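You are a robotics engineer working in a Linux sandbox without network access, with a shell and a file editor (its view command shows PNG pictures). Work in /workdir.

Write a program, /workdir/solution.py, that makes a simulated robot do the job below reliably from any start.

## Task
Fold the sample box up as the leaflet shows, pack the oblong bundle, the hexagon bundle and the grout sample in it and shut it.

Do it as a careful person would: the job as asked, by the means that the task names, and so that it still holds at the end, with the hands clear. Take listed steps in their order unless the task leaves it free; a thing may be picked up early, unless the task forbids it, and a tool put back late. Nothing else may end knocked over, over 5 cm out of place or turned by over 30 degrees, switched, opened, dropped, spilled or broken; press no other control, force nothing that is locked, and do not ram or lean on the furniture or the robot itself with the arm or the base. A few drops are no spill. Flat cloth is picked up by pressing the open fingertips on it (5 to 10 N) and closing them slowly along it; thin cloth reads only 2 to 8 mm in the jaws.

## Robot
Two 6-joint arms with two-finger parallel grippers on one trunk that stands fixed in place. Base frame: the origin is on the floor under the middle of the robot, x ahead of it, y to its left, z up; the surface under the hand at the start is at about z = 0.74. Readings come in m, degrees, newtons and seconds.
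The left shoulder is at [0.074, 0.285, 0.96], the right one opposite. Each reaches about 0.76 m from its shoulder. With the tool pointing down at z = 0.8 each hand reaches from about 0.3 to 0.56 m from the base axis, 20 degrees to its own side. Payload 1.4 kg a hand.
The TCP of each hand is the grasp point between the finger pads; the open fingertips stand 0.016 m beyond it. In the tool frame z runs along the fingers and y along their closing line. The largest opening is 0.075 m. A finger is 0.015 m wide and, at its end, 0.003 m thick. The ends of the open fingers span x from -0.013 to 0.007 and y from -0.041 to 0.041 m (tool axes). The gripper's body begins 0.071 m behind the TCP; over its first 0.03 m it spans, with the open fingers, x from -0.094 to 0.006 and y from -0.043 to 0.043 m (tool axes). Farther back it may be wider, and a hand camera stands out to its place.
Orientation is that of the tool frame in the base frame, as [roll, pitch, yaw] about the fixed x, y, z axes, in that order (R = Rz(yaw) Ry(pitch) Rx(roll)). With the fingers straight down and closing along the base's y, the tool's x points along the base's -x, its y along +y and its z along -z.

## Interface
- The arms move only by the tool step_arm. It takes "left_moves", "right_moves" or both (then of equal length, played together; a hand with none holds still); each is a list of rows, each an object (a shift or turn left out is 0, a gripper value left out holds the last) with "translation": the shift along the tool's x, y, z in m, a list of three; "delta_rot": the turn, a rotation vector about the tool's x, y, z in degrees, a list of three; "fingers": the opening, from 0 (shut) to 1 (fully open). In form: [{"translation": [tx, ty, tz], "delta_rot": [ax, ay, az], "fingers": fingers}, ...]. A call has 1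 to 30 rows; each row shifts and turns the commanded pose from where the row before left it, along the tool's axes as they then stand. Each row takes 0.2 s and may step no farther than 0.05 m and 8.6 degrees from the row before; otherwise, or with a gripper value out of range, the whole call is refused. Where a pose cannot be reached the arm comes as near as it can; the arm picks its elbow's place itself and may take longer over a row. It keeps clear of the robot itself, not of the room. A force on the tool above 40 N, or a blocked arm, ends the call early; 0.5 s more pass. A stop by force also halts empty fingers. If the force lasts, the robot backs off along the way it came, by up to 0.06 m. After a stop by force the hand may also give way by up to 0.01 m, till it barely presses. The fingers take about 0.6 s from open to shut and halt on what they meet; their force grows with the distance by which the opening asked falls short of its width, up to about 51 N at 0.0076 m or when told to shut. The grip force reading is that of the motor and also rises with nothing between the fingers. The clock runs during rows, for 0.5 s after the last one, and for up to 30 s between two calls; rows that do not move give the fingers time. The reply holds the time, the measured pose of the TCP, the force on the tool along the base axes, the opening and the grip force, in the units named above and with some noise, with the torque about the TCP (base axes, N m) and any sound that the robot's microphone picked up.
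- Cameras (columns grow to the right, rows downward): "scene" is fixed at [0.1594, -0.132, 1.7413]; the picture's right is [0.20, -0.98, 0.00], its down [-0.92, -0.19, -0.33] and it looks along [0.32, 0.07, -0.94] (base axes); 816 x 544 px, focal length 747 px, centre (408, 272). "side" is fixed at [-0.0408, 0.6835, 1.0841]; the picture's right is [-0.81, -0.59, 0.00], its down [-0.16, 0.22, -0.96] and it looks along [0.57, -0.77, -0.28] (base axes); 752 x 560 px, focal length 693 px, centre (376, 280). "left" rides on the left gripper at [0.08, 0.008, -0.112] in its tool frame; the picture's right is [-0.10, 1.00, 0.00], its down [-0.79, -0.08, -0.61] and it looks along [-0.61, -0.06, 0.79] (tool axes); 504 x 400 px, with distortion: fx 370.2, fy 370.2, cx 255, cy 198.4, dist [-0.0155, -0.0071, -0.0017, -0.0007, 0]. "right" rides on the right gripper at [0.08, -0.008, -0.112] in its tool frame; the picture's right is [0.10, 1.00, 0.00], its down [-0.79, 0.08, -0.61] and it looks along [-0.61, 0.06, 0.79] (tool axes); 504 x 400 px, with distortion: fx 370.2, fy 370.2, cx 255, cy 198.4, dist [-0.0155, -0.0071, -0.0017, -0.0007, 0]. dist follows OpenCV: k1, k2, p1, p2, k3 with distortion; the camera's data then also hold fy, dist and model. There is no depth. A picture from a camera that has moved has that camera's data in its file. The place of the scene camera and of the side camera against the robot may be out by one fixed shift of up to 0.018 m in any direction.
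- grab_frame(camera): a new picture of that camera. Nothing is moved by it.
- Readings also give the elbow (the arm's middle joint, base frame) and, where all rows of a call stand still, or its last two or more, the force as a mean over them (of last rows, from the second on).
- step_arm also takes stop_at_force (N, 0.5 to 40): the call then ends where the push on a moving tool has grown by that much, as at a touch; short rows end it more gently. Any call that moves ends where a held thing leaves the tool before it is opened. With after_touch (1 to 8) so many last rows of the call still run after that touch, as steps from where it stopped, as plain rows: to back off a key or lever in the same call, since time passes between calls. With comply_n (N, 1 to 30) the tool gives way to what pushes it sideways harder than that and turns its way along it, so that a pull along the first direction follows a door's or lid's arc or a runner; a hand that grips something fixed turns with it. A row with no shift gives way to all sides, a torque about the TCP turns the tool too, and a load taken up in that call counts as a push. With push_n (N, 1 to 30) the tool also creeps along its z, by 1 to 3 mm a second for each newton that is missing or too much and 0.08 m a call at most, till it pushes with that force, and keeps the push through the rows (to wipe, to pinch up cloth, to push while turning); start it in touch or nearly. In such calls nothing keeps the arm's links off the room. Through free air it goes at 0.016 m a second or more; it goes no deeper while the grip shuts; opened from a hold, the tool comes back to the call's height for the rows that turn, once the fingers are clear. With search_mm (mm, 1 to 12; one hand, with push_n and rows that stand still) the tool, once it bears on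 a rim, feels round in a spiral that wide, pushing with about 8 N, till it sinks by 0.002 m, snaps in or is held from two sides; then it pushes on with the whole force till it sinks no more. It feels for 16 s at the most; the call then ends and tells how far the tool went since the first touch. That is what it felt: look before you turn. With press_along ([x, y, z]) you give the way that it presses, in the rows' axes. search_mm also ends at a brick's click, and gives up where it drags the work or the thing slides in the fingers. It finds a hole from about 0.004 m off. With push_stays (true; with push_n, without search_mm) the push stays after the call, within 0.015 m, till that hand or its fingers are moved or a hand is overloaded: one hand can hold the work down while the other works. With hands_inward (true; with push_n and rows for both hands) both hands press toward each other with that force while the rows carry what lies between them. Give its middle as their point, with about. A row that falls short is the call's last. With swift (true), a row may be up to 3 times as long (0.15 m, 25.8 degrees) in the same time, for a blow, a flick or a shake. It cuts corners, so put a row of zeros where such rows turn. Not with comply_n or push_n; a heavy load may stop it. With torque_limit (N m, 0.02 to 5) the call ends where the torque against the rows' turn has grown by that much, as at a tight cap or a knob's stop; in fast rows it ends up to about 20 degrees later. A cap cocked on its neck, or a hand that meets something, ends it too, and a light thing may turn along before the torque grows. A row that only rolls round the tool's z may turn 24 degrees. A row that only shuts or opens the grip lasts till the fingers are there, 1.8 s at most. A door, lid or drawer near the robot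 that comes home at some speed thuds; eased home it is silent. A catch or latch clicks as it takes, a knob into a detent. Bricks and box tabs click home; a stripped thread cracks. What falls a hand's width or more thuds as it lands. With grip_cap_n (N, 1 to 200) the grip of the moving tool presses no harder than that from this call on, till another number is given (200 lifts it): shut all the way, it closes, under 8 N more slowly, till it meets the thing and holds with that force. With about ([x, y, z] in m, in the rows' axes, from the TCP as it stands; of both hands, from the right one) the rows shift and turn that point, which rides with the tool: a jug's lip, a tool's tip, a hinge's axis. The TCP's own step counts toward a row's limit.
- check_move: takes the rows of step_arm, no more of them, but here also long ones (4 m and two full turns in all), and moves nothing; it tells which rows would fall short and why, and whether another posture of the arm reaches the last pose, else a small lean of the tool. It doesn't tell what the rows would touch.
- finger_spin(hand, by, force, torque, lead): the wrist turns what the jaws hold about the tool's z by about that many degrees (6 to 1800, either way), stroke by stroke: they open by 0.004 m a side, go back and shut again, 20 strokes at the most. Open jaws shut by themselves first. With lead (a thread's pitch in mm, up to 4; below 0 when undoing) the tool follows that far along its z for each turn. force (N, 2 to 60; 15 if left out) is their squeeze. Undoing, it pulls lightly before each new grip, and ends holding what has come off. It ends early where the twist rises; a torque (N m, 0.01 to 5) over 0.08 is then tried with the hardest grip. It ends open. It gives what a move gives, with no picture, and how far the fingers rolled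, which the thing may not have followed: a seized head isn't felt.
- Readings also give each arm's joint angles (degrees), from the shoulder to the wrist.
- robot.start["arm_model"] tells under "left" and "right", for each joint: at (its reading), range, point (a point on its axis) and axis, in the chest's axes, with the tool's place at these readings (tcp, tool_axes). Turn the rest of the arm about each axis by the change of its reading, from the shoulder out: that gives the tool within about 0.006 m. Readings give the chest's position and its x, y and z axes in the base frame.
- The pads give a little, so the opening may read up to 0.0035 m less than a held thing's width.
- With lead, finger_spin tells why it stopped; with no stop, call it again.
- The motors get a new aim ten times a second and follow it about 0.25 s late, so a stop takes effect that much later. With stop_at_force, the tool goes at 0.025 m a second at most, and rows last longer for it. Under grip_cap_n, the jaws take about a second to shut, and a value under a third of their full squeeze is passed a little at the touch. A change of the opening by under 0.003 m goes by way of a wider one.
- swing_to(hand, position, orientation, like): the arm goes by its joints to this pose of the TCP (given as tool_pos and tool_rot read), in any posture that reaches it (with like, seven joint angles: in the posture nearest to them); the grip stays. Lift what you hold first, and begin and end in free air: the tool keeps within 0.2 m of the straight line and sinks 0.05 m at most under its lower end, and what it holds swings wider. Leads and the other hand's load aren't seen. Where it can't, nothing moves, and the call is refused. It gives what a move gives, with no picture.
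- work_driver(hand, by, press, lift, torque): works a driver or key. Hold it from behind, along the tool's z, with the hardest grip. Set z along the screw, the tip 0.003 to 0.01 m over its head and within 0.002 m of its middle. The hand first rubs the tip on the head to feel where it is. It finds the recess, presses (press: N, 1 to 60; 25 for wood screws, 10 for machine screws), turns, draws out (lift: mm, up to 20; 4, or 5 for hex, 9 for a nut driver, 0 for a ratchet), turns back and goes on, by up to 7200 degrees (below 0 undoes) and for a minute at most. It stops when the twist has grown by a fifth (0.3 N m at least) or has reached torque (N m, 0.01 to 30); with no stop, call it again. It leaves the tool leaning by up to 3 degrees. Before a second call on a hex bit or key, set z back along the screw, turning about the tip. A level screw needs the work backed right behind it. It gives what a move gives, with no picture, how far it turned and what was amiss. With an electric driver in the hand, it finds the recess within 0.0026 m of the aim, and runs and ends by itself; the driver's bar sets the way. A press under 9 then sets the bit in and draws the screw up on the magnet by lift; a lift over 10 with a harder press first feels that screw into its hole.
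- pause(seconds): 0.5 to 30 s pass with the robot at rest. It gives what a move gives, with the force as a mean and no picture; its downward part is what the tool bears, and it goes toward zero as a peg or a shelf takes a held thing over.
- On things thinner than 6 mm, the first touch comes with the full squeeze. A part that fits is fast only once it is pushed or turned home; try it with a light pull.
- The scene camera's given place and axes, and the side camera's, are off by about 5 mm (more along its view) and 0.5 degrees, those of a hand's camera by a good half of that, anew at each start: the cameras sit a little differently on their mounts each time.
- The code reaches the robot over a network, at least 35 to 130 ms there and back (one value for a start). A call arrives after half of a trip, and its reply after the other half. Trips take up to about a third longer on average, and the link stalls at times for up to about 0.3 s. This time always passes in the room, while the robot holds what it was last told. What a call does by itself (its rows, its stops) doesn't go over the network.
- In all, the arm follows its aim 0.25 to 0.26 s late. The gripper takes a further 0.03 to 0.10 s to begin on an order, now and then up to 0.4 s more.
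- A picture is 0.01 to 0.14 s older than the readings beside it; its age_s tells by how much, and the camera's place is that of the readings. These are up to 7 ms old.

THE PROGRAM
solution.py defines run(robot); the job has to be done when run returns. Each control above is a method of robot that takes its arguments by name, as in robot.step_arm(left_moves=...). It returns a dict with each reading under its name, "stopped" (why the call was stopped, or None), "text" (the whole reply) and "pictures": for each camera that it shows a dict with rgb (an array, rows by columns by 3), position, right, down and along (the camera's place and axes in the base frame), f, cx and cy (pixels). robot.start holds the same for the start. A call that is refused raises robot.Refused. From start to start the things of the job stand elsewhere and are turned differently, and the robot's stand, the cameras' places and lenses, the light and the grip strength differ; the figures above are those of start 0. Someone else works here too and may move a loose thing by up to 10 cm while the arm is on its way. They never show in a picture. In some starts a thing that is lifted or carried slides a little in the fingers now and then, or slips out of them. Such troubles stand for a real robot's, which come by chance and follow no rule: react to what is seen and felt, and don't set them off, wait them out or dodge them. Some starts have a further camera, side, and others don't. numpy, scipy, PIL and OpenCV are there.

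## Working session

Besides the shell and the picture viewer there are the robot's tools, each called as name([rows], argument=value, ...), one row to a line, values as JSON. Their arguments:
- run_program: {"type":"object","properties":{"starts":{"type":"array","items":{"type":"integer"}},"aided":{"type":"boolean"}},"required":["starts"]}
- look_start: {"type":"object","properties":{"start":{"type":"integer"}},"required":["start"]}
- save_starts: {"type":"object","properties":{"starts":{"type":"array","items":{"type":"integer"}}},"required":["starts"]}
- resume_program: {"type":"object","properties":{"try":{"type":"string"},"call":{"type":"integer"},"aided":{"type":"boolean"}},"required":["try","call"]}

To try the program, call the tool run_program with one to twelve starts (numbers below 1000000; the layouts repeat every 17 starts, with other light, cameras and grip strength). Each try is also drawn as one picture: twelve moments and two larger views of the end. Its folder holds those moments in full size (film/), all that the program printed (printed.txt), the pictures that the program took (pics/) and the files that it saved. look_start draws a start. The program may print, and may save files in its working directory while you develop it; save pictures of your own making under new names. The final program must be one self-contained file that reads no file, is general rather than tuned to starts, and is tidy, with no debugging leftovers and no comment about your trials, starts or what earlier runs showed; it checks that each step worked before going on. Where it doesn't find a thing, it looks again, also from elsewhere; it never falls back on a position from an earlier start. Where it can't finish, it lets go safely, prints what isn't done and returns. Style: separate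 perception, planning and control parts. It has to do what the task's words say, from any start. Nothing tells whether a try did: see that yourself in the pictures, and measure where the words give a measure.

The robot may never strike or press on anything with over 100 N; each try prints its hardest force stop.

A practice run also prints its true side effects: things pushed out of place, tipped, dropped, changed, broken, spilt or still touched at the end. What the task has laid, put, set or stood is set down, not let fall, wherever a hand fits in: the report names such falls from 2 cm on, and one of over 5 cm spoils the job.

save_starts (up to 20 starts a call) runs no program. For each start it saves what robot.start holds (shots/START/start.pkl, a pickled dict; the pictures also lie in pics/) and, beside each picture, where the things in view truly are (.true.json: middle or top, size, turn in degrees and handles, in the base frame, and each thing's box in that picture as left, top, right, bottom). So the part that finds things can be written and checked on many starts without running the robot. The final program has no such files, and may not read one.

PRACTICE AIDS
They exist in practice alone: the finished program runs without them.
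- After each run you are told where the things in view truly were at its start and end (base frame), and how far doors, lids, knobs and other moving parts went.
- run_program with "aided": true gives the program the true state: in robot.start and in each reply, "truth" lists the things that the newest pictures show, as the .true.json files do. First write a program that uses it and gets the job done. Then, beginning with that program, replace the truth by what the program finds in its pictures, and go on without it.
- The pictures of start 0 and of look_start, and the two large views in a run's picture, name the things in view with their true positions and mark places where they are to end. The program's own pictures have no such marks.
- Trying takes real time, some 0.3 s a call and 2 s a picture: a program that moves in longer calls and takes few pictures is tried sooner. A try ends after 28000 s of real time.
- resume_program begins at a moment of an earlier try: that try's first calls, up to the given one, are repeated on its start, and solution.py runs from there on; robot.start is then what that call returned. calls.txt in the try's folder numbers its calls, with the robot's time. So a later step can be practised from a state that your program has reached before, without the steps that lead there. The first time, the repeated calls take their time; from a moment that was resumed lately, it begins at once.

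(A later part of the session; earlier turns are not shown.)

```bash
cd /workdir; cat dev/plan.py
```

```text
# ----------------------------------------------------------------------------- planning: what is in the way

BASES = {"left": np.array([0.06, 0.3, 0.92]), "right": np.array([0.06, -0.3, 0.92])}
FINGER_BALLS = len(finger_balls(0))
HAND_BALLS = FINGER_BALLS + len(BODY)


def block(frame, low, high):
    """A box as six planes (normal, offset)."""
    normals = np.vstack([frame[:3, :3].T, -frame[:3, :3].T])
    return np.column_stack([normals, normals @ frame[:3, 3] + np.r_[high, -np.array(low)]])


def gaps(balls, solids):
    """The least room between each set of balls (..., n, 4) and the solids."""
    if not len(solids):
        return np.ones(balls.shape[:-2])
    planes = np.float32(solids).transpose(1, 0, 2)
    centres = np.float32(balls[..., :3]).reshape(-1, 3)
    beyond = centres @ planes[0, :, :3].T - planes[0, :, 3]
    for plane in planes[1:]:
        np.maximum(beyond, centres @ plane[:, :3].T - plane[:, 3], out=beyond)
    return (beyond.min(1).reshape(balls.shape[:-1]) - balls[..., 3]).min(-1)


def ball_gaps(sets, others):
    """The least room between each set of balls (..., n, 4) and other balls (m, 4)."""
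    a, b = np.float32(sets).reshape(-1, 4), np.float32(others)
    square = (a[:, :3] ** 2).sum(1)[:, None] + (b[:, :3] ** 2).sum(1) - 2 * a[:, :3] @ b[:, :3].T
    return ((np.sqrt(np.maximum(square, 0)) - b[:, 3]).min(1) - a[:, 3]).reshape(sets.shape[:-1]).min(-1)


def shortfall(value, least, ample):
    """A cost that is 0 where the value is ample, 1 where it just does, and endless below."""
    return np.where(value < least, np.inf, np.clip((ample - value) / (ample - least), 0, 1) ** 2)


class Scene:
    """The arms, the table, the leaflet, the loose things and the box, as the planner takes them."""

    def __init__(self, arms, eye, table, leaflet, things, box, angles):
        self.arms, self.eye, self.table, self.leaflet = arms, eye, table, leaflet
        self.things, self.box, self.angles = things, box, angles
        deep, wide, high = LEAFLET
        stand = block(leaflet, (0, -wide / 2 - 0.015, 0), (deep, wide / 2 + 0.015, high))
        for row, x in ((0, deep), (3, 0)):
            normal = leaflet[:3, :3] @ unit([high * np.sign(x - deep / 2), 0, deep / 2])
            stand[row] = [*normal, normal @ apply(leaflet, [x, 0, 0])]
        self.fixed = [stand, block(np.eye(4), (-0.1, -0.45, 0.8), (0.172, 0.45, 0.895))]
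        self.top = block(np.eye(4), (-1, -2, 0), (2, 2, TABLE))

    def but(self, **changes):
        other = copy.copy(self)
        other.__dict__.update(changes)
        return other

    def on_table(self, points):
        """How far inside the table's outline these points lie."""
        inward = unit(np.roll(self.table, -1, 0) - self.table)[:, ::-1] * [-1, 1]
        return (points[..., :2] @ inward.T - (inward * self.table).sum(1)).min(-1)

    def solids(self, angles=None, touched=()):
        """The solids that the fingers must keep off, and those that they may touch."""
        frames = panel_frames({**self.angles, **(angles or {})})
        parts = {name: block(self.box @ frames[name], [*ring.min(0), 0], [*ring.max(0), CARD])
                 for name, (*_, ring) in PANELS.items()}
        parts.update({name: block(frame, -ITEMS[name] / 2, ITEMS[name] / 2) for name, frame in self.things.items()})
        flat = [name for name in frames if apply(frames[name], at_height(PANELS[name][3], 0))[:, 2].max() < 0.006]
        touched = {*touched, *(flat if "table" in touched else ())}
        parts["table"] = self.top
        return (self.fixed + [solid for name, solid in parts.items() if name not in touched],
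                [solid for name, solid in parts.items() if name in touched])

    def balls(self, hand, tools, width):
        return np.concatenate([hand_balls(tools, width), arm_balls(self.arms[hand].inverse(tools)[2])], 1)

    def room(self, hand, balls, angles=None, touched=()):
        """Room around the fingers and around the rest of the arm."""
        off, met = self.solids(angles, touched)
        trunk = np.concatenate([balls[:, HAND_BALLS:HAND_BALLS + 5], np.tile([*BASES[hand], 0.05], (len(balls), 1, 1))], 1)
        body = balls[:, FINGER_BALLS:HAND_BALLS]
        own = np.linalg.norm(body[:, :, None, :3] - trunk[:, None, :, :3], axis=3) - body[..., 3:] - trunk[:, None, :, 3]
        rest = np.minimum(gaps(balls[:, FINGER_BALLS:], off + met), own.min((1, 2)) - 0.012)
        return gaps(balls[:, :FINGER_BALLS], off), rest


# ----------------------------------------------------------------------------- planning: choosing how to hold the hands

class Option:
    """One hand's way through a piece of work: its key poses in the box frame and what they were made from."""

    def __init__(self, hand, cost, keys, balls, made_of):
        self.hand, self.cost, self.keys, self.balls, self.made_of = hand, cost, keys, balls, made_of


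def orientations(tilts, turns=16):
    """Tool axes for fingers that point down, leaning by these angles toward all sides."""
    around = [turn(Z, a) for a in np.arange(turns) * 360 / turns]
    leans = [side @ turn(Y, tilt) @ -Z for tilt in tilts for side in (around if tilt else around[:1])]
    return np.array([aim(along, side @ X) for along in leans for side in around])


def tool_poses(axes, tips, tip=(0, 0, TIP)):
    """Poses with these axes that put a point of the tool at these places."""
    T = np.zeros((*np.broadcast_shapes(axes.shape[:-2], tips.shape[:-1]), 4, 4))
    T[..., :3, :3], T[..., :3, 3], T[..., 3, 3] = axes, tips - axes @ np.array(tip, float), 1
    return T


def raised(tools, by):
    return shifted(tools, by * Z)


def strain_cost(scene, hand, tools, press):
    """Pressing down needs a command far beyond the hand, which must stay in range and off the robot."""
    arm = scene.arms[hand]
    command = arm.strained(tools, -press * Z)
    way = np.linalg.norm(command[:, :3, 3] - tools[:, :3, 3], axis=1)
    angle = np.degrees(Rot.from_matrix(command[:, :3, :3] @ tools[:, :3, :3].transpose(0, 2, 1)).magnitude())
    body = np.einsum("nij,kj->nki", command[:, :3, :3], BODY[:, :3]) + command[:, None, :3, 3]
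    room = gaps(np.concatenate([body, np.broadcast_to(BODY[:, 3:], (*body.shape[:2], 1))], 2), scene.fixed[1:])
    return shortfall(-np.maximum(way / 0.125, angle / 23), -1, -0.6) + shortfall(room, 0.005, 0.02) + \
        shortfall(arm.inverse(command)[1], 1, 6)


def options(scene, keys, checks, cost, made_of, hands=HANDS, count=12, tried=260, press=0.0):
    """The best and unlike ones among many ways (n, k, 4, 4); checks tell each key's width, creases and contacts."""
    found = []
    for hand in hands:
        index = np.flatnonzero(np.isfinite(cost))
        tools = scene.box @ keys[index]
        joints, margin, skeleton = scene.arms[hand].inverse(tools)
        joints, shape = joints.reshape(*tools.shape[:2], 6), tools.shape[:2]
        total = cost[index] + shortfall(margin.reshape(shape).min(1, initial=90), 5, 22)
        total[np.abs(np.diff(joints, axis=1)).max((1, 2), initial=0) > 100] = np.inf
        for k in (shape[1] - 1,) if press else ():
            able = np.isfinite(total)
            if able.any():
                total[able] += strain_cost(scene, hand, tools[able, k], press)
        marks = np.concatenate([tools[:, 1, :3, 3] + tools[:, 1, :3, :3] @ p for p in ([0.08, 0, -0.11], [-0.04, 0, -0.17])], 1)
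        best = unlike(total, marks, tried, 0.03)
        if not len(best):
            continue
        balls, fingers, rest = [], [], []
        for k, (width, angles, touched) in enumerate(checks):
            balls.append(scene.balls(hand, tools[best, k], width))
            for values, value in zip((fingers, rest), scene.room(hand, balls[-1], angles, touched)):
                values.append(value)
        total = total[best] + shortfall(np.min(fingers, 0), 0.002, 0.012) + shortfall(np.min(rest, 0), 0.005, 0.025)
        found += [Option(hand, total[i], keys[index[best[i]]], np.concatenate([b[i] for b in balls]), made_of[index[best[i]]])
                  for i in unlike(total, marks[best], count, 0.05)]
    return sorted(found, key=lambda option: option.cost)


def unlike(cost, marks, count, apart):
    cost, chosen = cost.copy(), []
    while len(chosen) < count and np.isfinite(cost).any():
        chosen.append(int(cost.argmin()))
        cost[((marks - marks[chosen[-1]]) ** 2).sum(1) < apart ** 2] = np.inf
    return np.array(chosen, int)


def best_pair(workers, holders, extra=lambda worker, holder: 0.0):
    """The worker and the holder that keep clear of each other at the least cost, with that cost."""
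    best = (np.inf, None, None)
    for worker in workers:
        others = [(h, worker.cost + h.cost + extra(worker, h)) for h in holders if h.hand != worker.hand]
        others = [(holder, cost) for holder, cost in others if cost < best[0]]
        for first in range(0, len(others), 20):
            batch = [(holder, cost) for holder, cost in others[first:first + 20] if cost < best[0]]
            if batch:
                room = ball_gaps(np.array([holder.balls[::2] for holder, _ in batch]), worker.balls[::2])
                for (holder, cost), penalty in zip(batch, 2 * shortfall(room, 0.022, 0.06)):
                    best = min(best, (cost + penalty, worker, holder), key=lambda pair: pair[0])
    return best


# ----------------------------------------------------------------------------- planning: folds

HOVER, JAWS, HOLD_PRESS, LIFT_PRESS = 0.085, 0.03, 18.0, 23.0
_up = np.arange(0, 60, 1.5)
_thick = 2.3 + 0.16 * _up + 0.21 * np.maximum(_up - 28, 0)
SHUT_FINGERS = np.vstack([np.column_stack([x, side * y, -_up]) for side in (-1, 1)
                          for x, y in ((6.3 + 0.04 * _up, _thick), (-6 - 0.78 * _up, 2.3 + 0.06 * _up))]) / 1000
LEANS = orientations((0, 8, 16, 24, 32, 40))
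HOLDS = orientations((0, 12, 24, 36, 45), 12)


def tilt_of(axes):
    return np.degrees(np.arccos(np.clip(-axes[..., 2, 2], -1, 1)))


def leading(axes, way, up):
    """The point of the shut fingers, so far above their lowest, that lies farthest along this way."""
    points = np.einsum("nij,mj->nmi", axes, SHUT_FINGERS)
    height = points[..., 2] - points[..., 2].min(1, keepdims=True)
    pick = np.where(np.abs(height - up) < 0.0016, points @ way, -1).argmax(1)
    return points[np.arange(len(axes)), pick]


class Fold:
    """A panel that is pushed round or pinched near a place on its free edge."""

    def __init__(self, crease, panel, edge, outward, places, depth=0.014, roll=29):
        self.crease, self.panel, self.places, self.depth, self.roll = crease, panel, places, depth, roll
        self.edge, self.outward = np.array([*edge, 0.0]), np.array([*outward, 0.0])
        self.along = np.abs(np.cross(self.outward, Z))
        self.family = [n for n, carried in zip(PANELS, EDGES.carried_by[crease]) if carried]

    def states(self, now, over, count):
        """The creases as the panel is pushed round; those between it and the pushed edge give a little."""
        start, between = now[self.crease], self.family[1:self.family.index(self.panel) + 1]
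        return [{**now, self.crease: x, **{name: now[name] + 11 * min((x - start) / 15, 1) for name in between}}
                for x in np.linspace(start, over, count)]

    def corner(self, angles, place):
        return apply(panel_frames(angles)[self.panel], self.edge + np.multiply.outer(place, self.along))

    def at_edge(self, axes, angles, place, depth):
        """Fingertip places that bring the fingers' side against the edge, with their end this far below it."""
        corner = self.corner(angles, place)
        return corner - (1 - self.along) * leading(axes, -self.outward, min(depth, max(corner[..., 2].min() - 0.001, 0)))

    def on_face(self, axes, angles, place, depth, tips=None):
        """Fingertip places that touch the outer face; or, for given places, how deep they would sink into it."""
        frame, ring = panel_frames(angles)[self.panel], PANELS[self.panel][3]
        spot = self.edge - depth * self.outward + np.multiply.outer(place, self.along) if tips is None else \
            apply(inv(frame), tips)
        points = np.einsum("nij,mj->nmi", frame[:3, :3].T @ axes, SHUT_FINGERS) + spot[:, None]
        over = ((points[..., :2] > ring.min(0) + 0.001) & (points[..., :2] < ring.max(0) - 0.001)).all(2)
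        over &= (points - self.edge) @ self.outward < -0.001
        sunk = np.where(over, points[..., 2], -1).max(1)
        return apply(frame, spot - sunk[:, None] * Z) if tips is None else sunk

    def tips(self, axes, angles, place, depth):
        """Fingertip places that touch the panel without sliding on it as it turns."""
        face = self.on_face(axes, angles, place, depth)
        if (panel_frames(angles)[self.panel][:3, :3] @ self.outward) @ self.outward < -0.2:
            return face
        edge = self.at_edge(axes, angles, place, depth)
        return np.where((self.on_face(axes, angles, place, depth, edge) > 0.001)[:, None], face, edge)

    def normal(self, angles):
        return panel_frames(angles)[self.panel][:3, 2]

    def ramp(self, axes):
        """By how many degrees the fingers' leading side slopes up under a low edge."""
        low, high = (leading(axes, -self.outward, up) for up in (0.006, 0.02))
        return np.degrees(np.arctan2((high - low) @ self.outward, 0.014))

    def push(self, angles, rest, ramp):
        """The force that holds the panel at these angles, no steeper than friction on the fingers allows."""
        way, steepest = self.normal(angles), np.radians(ramp + 20)
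        if way[2] > np.sin(steepest):
            way = np.sin(steepest) * Z - np.cos(steepest) * self.outward
        frames, (_, point, axis, _) = panel_frames(angles), PANELS[self.crease]
        arm = apply(frames[self.panel], self.edge - self.depth / 2 * self.outward) - apply(frames[self.crease], [*point, 0])
        lever = np.cross(arm, way) @ frames[self.crease][:3, :3] @ axis
        return way * crease_moment(self.crease, angles[self.crease], rest) / max(lever, 0.02)


FOLDS = {"flap": Fold("flap", "flap", (0, FLAP_END), (0, 1), (-0.045, 0, 0.045)),
         "front": Fold("front", "inner", (0, INNER_END), (0, -1), (-0.015, 0.015), 0.016, 34),
         "back": Fold("back", "lid", (0, FLAP_V + CARD / 2), (0, 1), (-0.05, 0, 0.05), 0.03)}
for _side, _s in (("near", -1), ("far", 1)):
    FOLDS[_side] = Fold(_side, _side, (_s * (HALF_U + WALL), 0), (_s, 0), (-0.055, 0, 0.055), 0.016)
    _name = _side + " wing"
    FOLDS[_name] = Fold(_name, _name, (_s * WING_END, 0), (_s, 0), (0.2, 0.225, 0.248), 0.012)
    for _name, _t in ((_side + " front ear", -1), (_side + " back ear", 1)):
        FOLDS[_name] = Fold(_name, _name, (_s * 0.141, 0), (_s, 0), (_t * 0.108, _t * 0.116))


def holders(scene, spots, states, workers):
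    """Ways for the workers' other hand to press the box onto the table at one of these places."""
    hands = [hand for hand in HANDS if any(worker.hand != hand for worker in workers)]
< truncated lines 278-299 >
...el crease, leaning along it by various angles."""
    return np.array([aim(-Z, s * along) @ turn(Y, pitch) for s in (-1, 1) for pitch in range(-35, 36, 7)])


NIP = dict(yaw=8, leans=(7, 14, 21, 28), cap=12, press=23, speed=0.1)


def plan_lift(scene, crease):
    """A hand that stands across the panel's crease, nips its cut edge and rolls it up."""
    fold = FOLDS[crease]
    level = np.array([aim(-Z, s * fold.along - np.tan(np.radians(NIP["yaw"])) * fold.outward) @ turn(Y, -lean) for s in (-1, 1) for lean in NIP["leans"]])
    places = np.linspace(fold.places[0], fold.places[-1], 5)
    axes = np.repeat(level, len(places), 0)
    tips = fold.edge + (0.005 - OPEN) * fold.outward + np.outer(np.tile(places, len(level)), fold.along) + CARD * Z
    keys = np.stack([straddling(axes, fold.outward, tips, roll, OPEN) for roll in (-3, -3, fold.roll / 2, fold.roll)], 1)
    keys[:, 0, 2, 3] += HOVER
    cost = (tilt_of(axes) / 40) ** 2 + shortfall(scene.on_table(apply(scene.box, tips)), 0.015, 0.03)
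    checks = [(OPEN, None, ())] + [(OPEN, None, ["table", *fold.family])] * 3
    return min(options(scene, keys, checks, cost, tips, count=1, press=LIFT_PRESS), key=lambda o: o.cost, default=None)


def grid(us, vs):
    return np.array([(u, v) for u in us for v in vs])


def pushers(scene, fold, states):
    """Shut hands that push a panel through these states."""
    cost = (tilt_of(LEANS) / 45) ** 2 + shortfall(fold.ramp(LEANS), -12, 14)
    leans, cost = LEANS[np.isfinite(cost)], cost[np.isfinite(cost)]
    axes, place = np.repeat(leans, len(fold.places), 0), np.tile(fold.places, len(leans))
    tips = np.stack([fold.tips(axes, state, place, fold.depth) for state in states], 1)
    start = tips[:, 0] + 0.012 * fold.outward
    keys = tool_poses(axes[:, None], np.concatenate([start[:, None], start[:, None], tips], 1))
    keys[:, 0, 2, 3] += np.maximum(HOVER - start[:, 2], 0.04)
    checks = [(0, None, ())] + [(0, state, ["table", *fold.family]) for state in states[:1] + states]
    return options(scene, keys, checks, np.repeat(cost, len(fold.places)), place)


def plan_fold(scene, crease, states):
    """A worker that pushes the panel through these states, and a holder."""
    fold = FOLDS[crease]
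    workers = pushers(scene, fold, states)
    if "wing" in crease or crease == "flap":
        spots = grid((-0.048, -0.02, 0.02, 0.048), (0.178, 0.2, 0.225))
    else:
        spots = grid((-0.05, -0.025, 0, 0.025, 0.05), (-0.042, -0.03) if crease == "back" else (-0.055, -0.025, 0, 0.03, 0.06))
    spots = spots[((at_height(spots, 0) - fold.edge) @ fold.outward > -0.18) | (crease in ("front", "back"))]
    held = holders(scene, spots, [states[0], states[len(states) // 2], states[-1]], workers)
    return best_pair(workers, held, lambda worker, holder: 2 * float(
        shortfall(-abs(holder.made_of @ fold.along - worker.made_of), -0.065, -0.01)))


def pinching(axes, frame, spot):
    """Tool poses that hold a panel's spot between the fingertips, with these axes in the flat blank."""
    return frame @ tool_poses(axes, spot + CARD / 2 * Z)


def plan_pinch(scene, crease, states, jaws=JAWS, twist=np.eye(4), shifts=(), pitches=range(-36, 37, 9), count=12):
    """Hands that come down over a standing panel, perhaps askew, and hold it through these states or shifts of the box."""
    fold, depth = FOLDS[crease], 0.02
    grips = np.array([aim(-fold.outward, s * fold.along) @ turn(Y, pitch) for s in (-1, 1) for pitch in pitches])
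    axes, place = np.repeat(grips, len(fold.places), 0), np.tile(fold.places, len(grips))
    spots = fold.edge - depth * fold.outward + np.outer(place, fold.along)
    first, *frames = [panel_frames({**scene.angles, **state})[fold.panel] for state in [{}] + states]
    keys = np.stack([pinching(axes, first @ twist, spots + out * fold.outward) for out in (depth + 0.025, 0)] +
                    [pinching(axes, frame, spots) for frame in frames + [shift @ first for shift in shifts]], 1)
    checks = [(jaws, None, ()), (jaws, None, fold.family)] + [(CARD, state, fold.family) for state in states]
    checks += [(JAWS, None, PANELS)] * len(shifts)
    return options(scene, keys, checks, (axes[:, :, 2] @ fold.along) ** 2, list(zip(axes, spots)), count=count)


def ear_states(ear, first, goal, count):
    """An ear swings round while its side leans out enough to keep it off the floor."""
    return [{ear: angle, PANELS[ear][0]: 87} for angle in np.linspace(first, goal, count)]


def plan_ear(scene, ear, goal):
    """A worker that pinches an ear and turns it to this angle, a holder, and how far ahead of the ear the jaws start."""
    fold, best = FOLDS[ear], (np.inf, None, None, 0)
    spots = grid((-0.05, 0, 0.05), (-0.165, -0.11, -0.055, 0, 0.055, 0.11, 0.165))
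    for lead in (0, 22, 44):
        states = ear_states(ear, scene.angles[ear] + lead, goal, 5)
        twist = about(fold.edge + np.mean(fold.places) * fold.along + CARD / 2 * Z, PANELS[ear][2], lead)
        workers = plan_pinch(scene, ear, states, ear_jaws(lead), twist, pitches=range(-20, 21, 5))
        if workers and workers[0].cost + lead / 60 < best[0]:
            cost, worker, holder = best_pair(workers, holders(scene, spots, states[::2], workers), lambda worker, holder: float(
                shortfall(-np.linalg.norm(holder.made_of[:2] - worker.keys[4][:2, 3]), -0.35, -0.15)))
            best = min(best, (cost + lead / 60, worker, holder, lead), key=lambda plan: plan[0])
    return best


def ear_jaws(lead):
    return JAWS + 0.0007 * lead


def plan_slide(scene, goal):
    """A hand that pinches a standing wall and slides the box to this pose."""
    shifts = [inv(scene.box) @ blend(scene.box, goal, share) for share in (0.5, 1)]
    found = [option for wall in ("near", "far") if scene.angles[wall] > 55
             for option in plan_pinch(scene, wall, [{}], shifts=shifts, count=1)]
    return min(found, key=lambda option: option.cost, default=None)


def lifting_states(now, count):
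    """The lid is lifted by its flap, which opens a little so that the hand need not lean so far."""
    return [{**now, "back": now["back"] + (44 - now["back"]) * share, "lid": now["lid"] + 10 * min(3 * share, 1),
             "flap": now["flap"] - 10 * share} for share in np.linspace(0, 1, count)]


def plan_lid_lift(scene):
    """A worker that pinches the flap and lifts the lid by it, and a holder."""
    states = lifting_states(scene.angles, 3)
    workers = plan_pinch(scene, "flap", states)
    return best_pair(workers, holders(scene, grid((-0.04, 0, 0.04), (-0.02, 0.015, 0.05)), states[::2], workers),
                     lambda worker, holder: 6 * (0.05 - holder.made_of[1]))


def shutting_states(now, count):
    """The back wall comes upright, then the lid goes down."""
    first = FOLDS["back"].states(now, 90, count)
    return first + [{**first[-1], "lid": angle} for angle in np.linspace(first[-1]["lid"], 90, 2 * count)[1:]]


def plan_shut(scene):
    """A worker that pushes the lid shut, and a holder that stands against the front wall."""
    states, wall = shutting_states(scene.angles, 2), Fold("front", "front", (0, TOP_V), (0, -1), (-0.05, 0, 0.05))
    axes, place = np.repeat(HOLDS, len(wall.places), 0), np.tile(wall.places, len(HOLDS))
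    against = tool_poses(axes, wall.on_face(axes, scene.angles, place, 0.018))
    apart = shifted(against, -0.012 * Y)
    checks = [(0, None, ()), (0, None, ())] + [(0, state, CHAIN) for state in states[-2:]]
    stops = options(scene, np.stack([raised(apart, 0.05), apart, against, against], 1), checks, (tilt_of(axes) / 60) ** 2,
                    place, count=60)
    return best_pair(pushers(scene, FOLDS["back"], states), stops,
                     lambda worker, holder: float(shortfall(-abs(holder.made_of - worker.made_of), -0.11, -0.02)))


CHAIN = ("front", "top", "inner")
PRESSING = ((65, 14, 12), (80, 16, 14), (90, 18, 15), (90, 32, 18), (89, 46, 22))
TUCKING = (((87, 58, 28), 22, 0.022), ((86, 66, 38), 22, 0.012), ((87, 72, 48), 21, 0.003), ((89, 76, 58), 16, 0),
           ((90, 78, 70), 9, 0), ((90, 76, 86), 2, 0), ((90, 72, 100), 0, 0), ((90, 80, 100), 0, 0))


def roll_stations(level, place, start):
    """Stations (poses, opening, force, creases): the leading fingertip presses the curled inner wall over the ears
    and down, while the other finger brings the front wall upright."""
    fold, pressing, tucking = FOLDS["front"], [], []
    for (angles, lean, slack), reach in zip(TUCKING, np.linspace(0.033, 0.038, len(TUCKING))):
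        state = {**start, **dict(zip(CHAIN, angles))}
        frames, closing = panel_frames(state), turn(X, lean) @ Y
        tips = apply(frames["inner"], [0, INNER_V - reach, 0] + np.outer(place, X))
        from_knee, normal = tips[0] - apply(frames["front"], [0, TOP_V, 0]), frames["front"][:3, 2]
        width = max(from_knee @ closing, from_knee @ normal / (closing @ normal)) + slack
        tucking.append((straddling(level, fold.outward, tips, -lean, width), width, np.array([0, 0.5, -5.5]), state))
    first, leaning, width = [start[name] for name in CHAIN], turn(X, TUCKING[0][1]) @ level, tucking[0][1]
    aside = np.sign(leaning[:, 1:2, 1]) * leaning[:, :, 1] * width / 2
    for angles in (first, *(angles for angles in PRESSING if sum(angles) > sum(first) + 6)):
        state = {**start, **dict(zip(CHAIN, angles))}
        force = (fold.normal(state) - 0.4 * Z) * np.clip((sum(angles) - sum(first)) / 28, 0, 3.5)
        pressing.append((tool_poses(leaning, fold.on_face(leaning, state, place, fold.depth) - aside), width, force, state))
    return pressing + tucking


def plan_roll(scene):
    """A worker that rolls the front wall, and a holder."""
    fold = FOLDS["front"]
    level, places = across(fold.along), (-0.015, 0, 0.015)
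    level, place = np.repeat(level, len(places), 0), np.tile(places, len(level))
    stations = roll_stations(level, place, scene.angles)
    stations = [stations[i] for i in (0, 0, (len(stations) - len(TUCKING)) // 2, -8, -6, -4, -1)]
    keys = np.stack([tools for tools, *_ in stations], 1)
    keys[:, :2, :3, 3] -= 0.012 * fold.normal(scene.angles)
    keys[:, 0, 2, 3] += 0.04
    touched = [*fold.family, "near front ear", "far front ear"]
    checks = [(stations[0][1], None, ())] + [(width, state, touched) for _, width, _, state in stations[1:]]
    workers = options(scene, keys, checks, (tilt_of(level) / 45) ** 2, list(zip(level, place)), press=LIFT_PRESS)
    spots = grid((-0.04, -0.02, 0, 0.02, 0.04), (0.02, 0.04, 0.06))
    held = holders(scene, spots, [stations[1][3], stations[3][3]], workers)
    return best_pair(workers, held, lambda worker, holder: float(shortfall(-abs(holder.made_of[0] - worker.made_of[1]), -0.08, -0.02)))


# ----------------------------------------------------------------------------- planning: looking, and ways through free air

OUTLOOKS = np.array([turn(Z, azimuth) @ turn(Y, elevation) @ aim(X, -Y) @ turn(Z, roll) for azimuth in range(0, 360, 15)
                     for elevation in (28, 40, 52, 66, 80) for roll in (-50, -25, 0, 25, 50)])


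def plan_watch(scene, hand, mount, target, now, avoid=None, distance=0.33, side=None):
    """A pose from which the hand's camera sees the target, clear of other balls and of the scene camera's view."""
    scales = np.repeat([0.8, 1.0, 1.25, 1.5, 1.8], len(OUTLOOKS))
    axes = np.tile(OUTLOOKS, (5, 1, 1))
    cameras = tool_poses(axes, target - distance * scales[:, None] * axes[:, :, 2], (0, 0, 0))
    tools = cameras @ inv(mount)
    joints, margin, _ = scene.arms[hand].inverse(tools)
    cost = shortfall(margin, 8, 25) + np.abs(joints - scene.arms[hand].inverse(now)[0]).max(1) / 150
    cost += shortfall(tools[:, 2, 3] - TABLE, 0.075, 0.12) + np.abs(scales - 1) + (tilt_of(tools) / 60) ** 2
    cost += shortfall(tools[:, 0, 3], 0.22, 0.28) + shortfall(tools[:, 1, 3] * np.sign(BASES[hand][1]), -0.02, 0.1)
    if side is not None:
        cost += 2 * (1 + cameras[:, :3, 2] @ unit(side))
    index = unlike(cost, np.column_stack([cameras[:, :3, 3], tools[:, :3, 3]]), 250, 0.05)
    if not len(index):
        return None
    balls = scene.balls(hand, tools[index], OPEN)
    sight = np.array([[*(target + s * (scene.eye - target)), 0.1 * (1 - s)] for s in np.arange(0.1, 0.6, 0.06)])
    cost = cost[index] + shortfall(np.minimum(*scene.room(hand, balls)), 0.02, 0.05)
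    cost += np.clip(-ball_gaps(balls[:, FINGER_BALLS:], sight) / 0.1, 0, None)
    if avoid is not None:
        cost += 2 * shortfall(ball_gaps(balls[:, FINGER_BALLS - 8:], avoid[::2]), 0.1, 0.18)
    return tools[index[cost.argmin()]] if np.isfinite(cost.min()) else None


def plan_travel(scene, now, goals, widths, random):
    """Some routes, each of equally long lists of poses, that take the hands to their goals clear of everything."""
    joints = {h: [scene.arms[h].inverse(T)[0][0] for T in (now[h], goals.get(h, now[h]))] for h in HANDS}

    def sample(ways):
        stations = [dict(zip(HANDS, pair)) for pair in zip(*(ways[h] for h in HANDS))]
        tools = {h: [now[h]] for h in HANDS}
        for a, b in zip(stations, stations[1:]):
            count = int(max(np.abs(a[h] - b[h]).max() for h in HANDS) / 5) + 1
            for h in HANDS:
                tools[h] += [scene.arms[h].forward(a[h] + (b[h] - a[h]) * (i + 1) / count) for i in range(count)]
        return {h: np.array(tools[h]) for h in HANDS}

    def room(tools):
        balls = {h: scene.balls(h, tools[h], widths[h]) for h in HANDS}
        between = np.array([ball_gaps(a[::2], b[::2]) for a, b in zip(*balls.values())]) - 0.025
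        rooms = [between] + [value for h in HANDS for value in scene.room(h, balls[h])]
        return min((values - min(0.02, values[0] - 0.003, values[-1] - 0.003)).min() for values in rooms)

    def detour(h, spread):
        a, b = joints[h]
        out = np.sign(BASES[h][1]) * np.sign(scene.arms[h].axis[0, 2])
        via = (a + b) / 2 + spread * (np.array([22 * out, -14, -2, 8, 0, 0]) + random.normal(size=6) * [18, 12, 14, 18, 20, 30])
        return np.clip(via, *(scene.arms[h].range + [10, -10]).T)

    tight, given = [], 0
    for attempt in range(120):
        (a, b), (c, d) = joints.values()
        if attempt < 3:
            ways = [([a, b], [c, d]), ([a, b, b], [c, c, d]), ([a, a, b], [c, d, d])][attempt]
        else:
            u, v = (detour(h, min(0.3 + attempt / 40, 1.5)) for h in HANDS)
            ways = [([a, u, b], [c, v, d]), ([a, u, u, b], [c, c, d, d]), ([a, a, b, b], [c, v, v, d]),
                    ([a, u, b], [c, (c + d) / 2, d]), ([a, (a + b) / 2, b], [c, v, d])][attempt % 5]
        tools = sample(dict(zip(HANDS, ways)))
        spare, route = room(tools), {h: list(tools[h][1:]) for h in HANDS}
        if spare >= 0:
            yield route
            given += 1
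            if given == 6:
                return
        elif spare > -0.012:
            tight.append((spare, route))
    yield from (route for _, route in sorted(tight, key=lambda pair: -pair[0])[:4])
```

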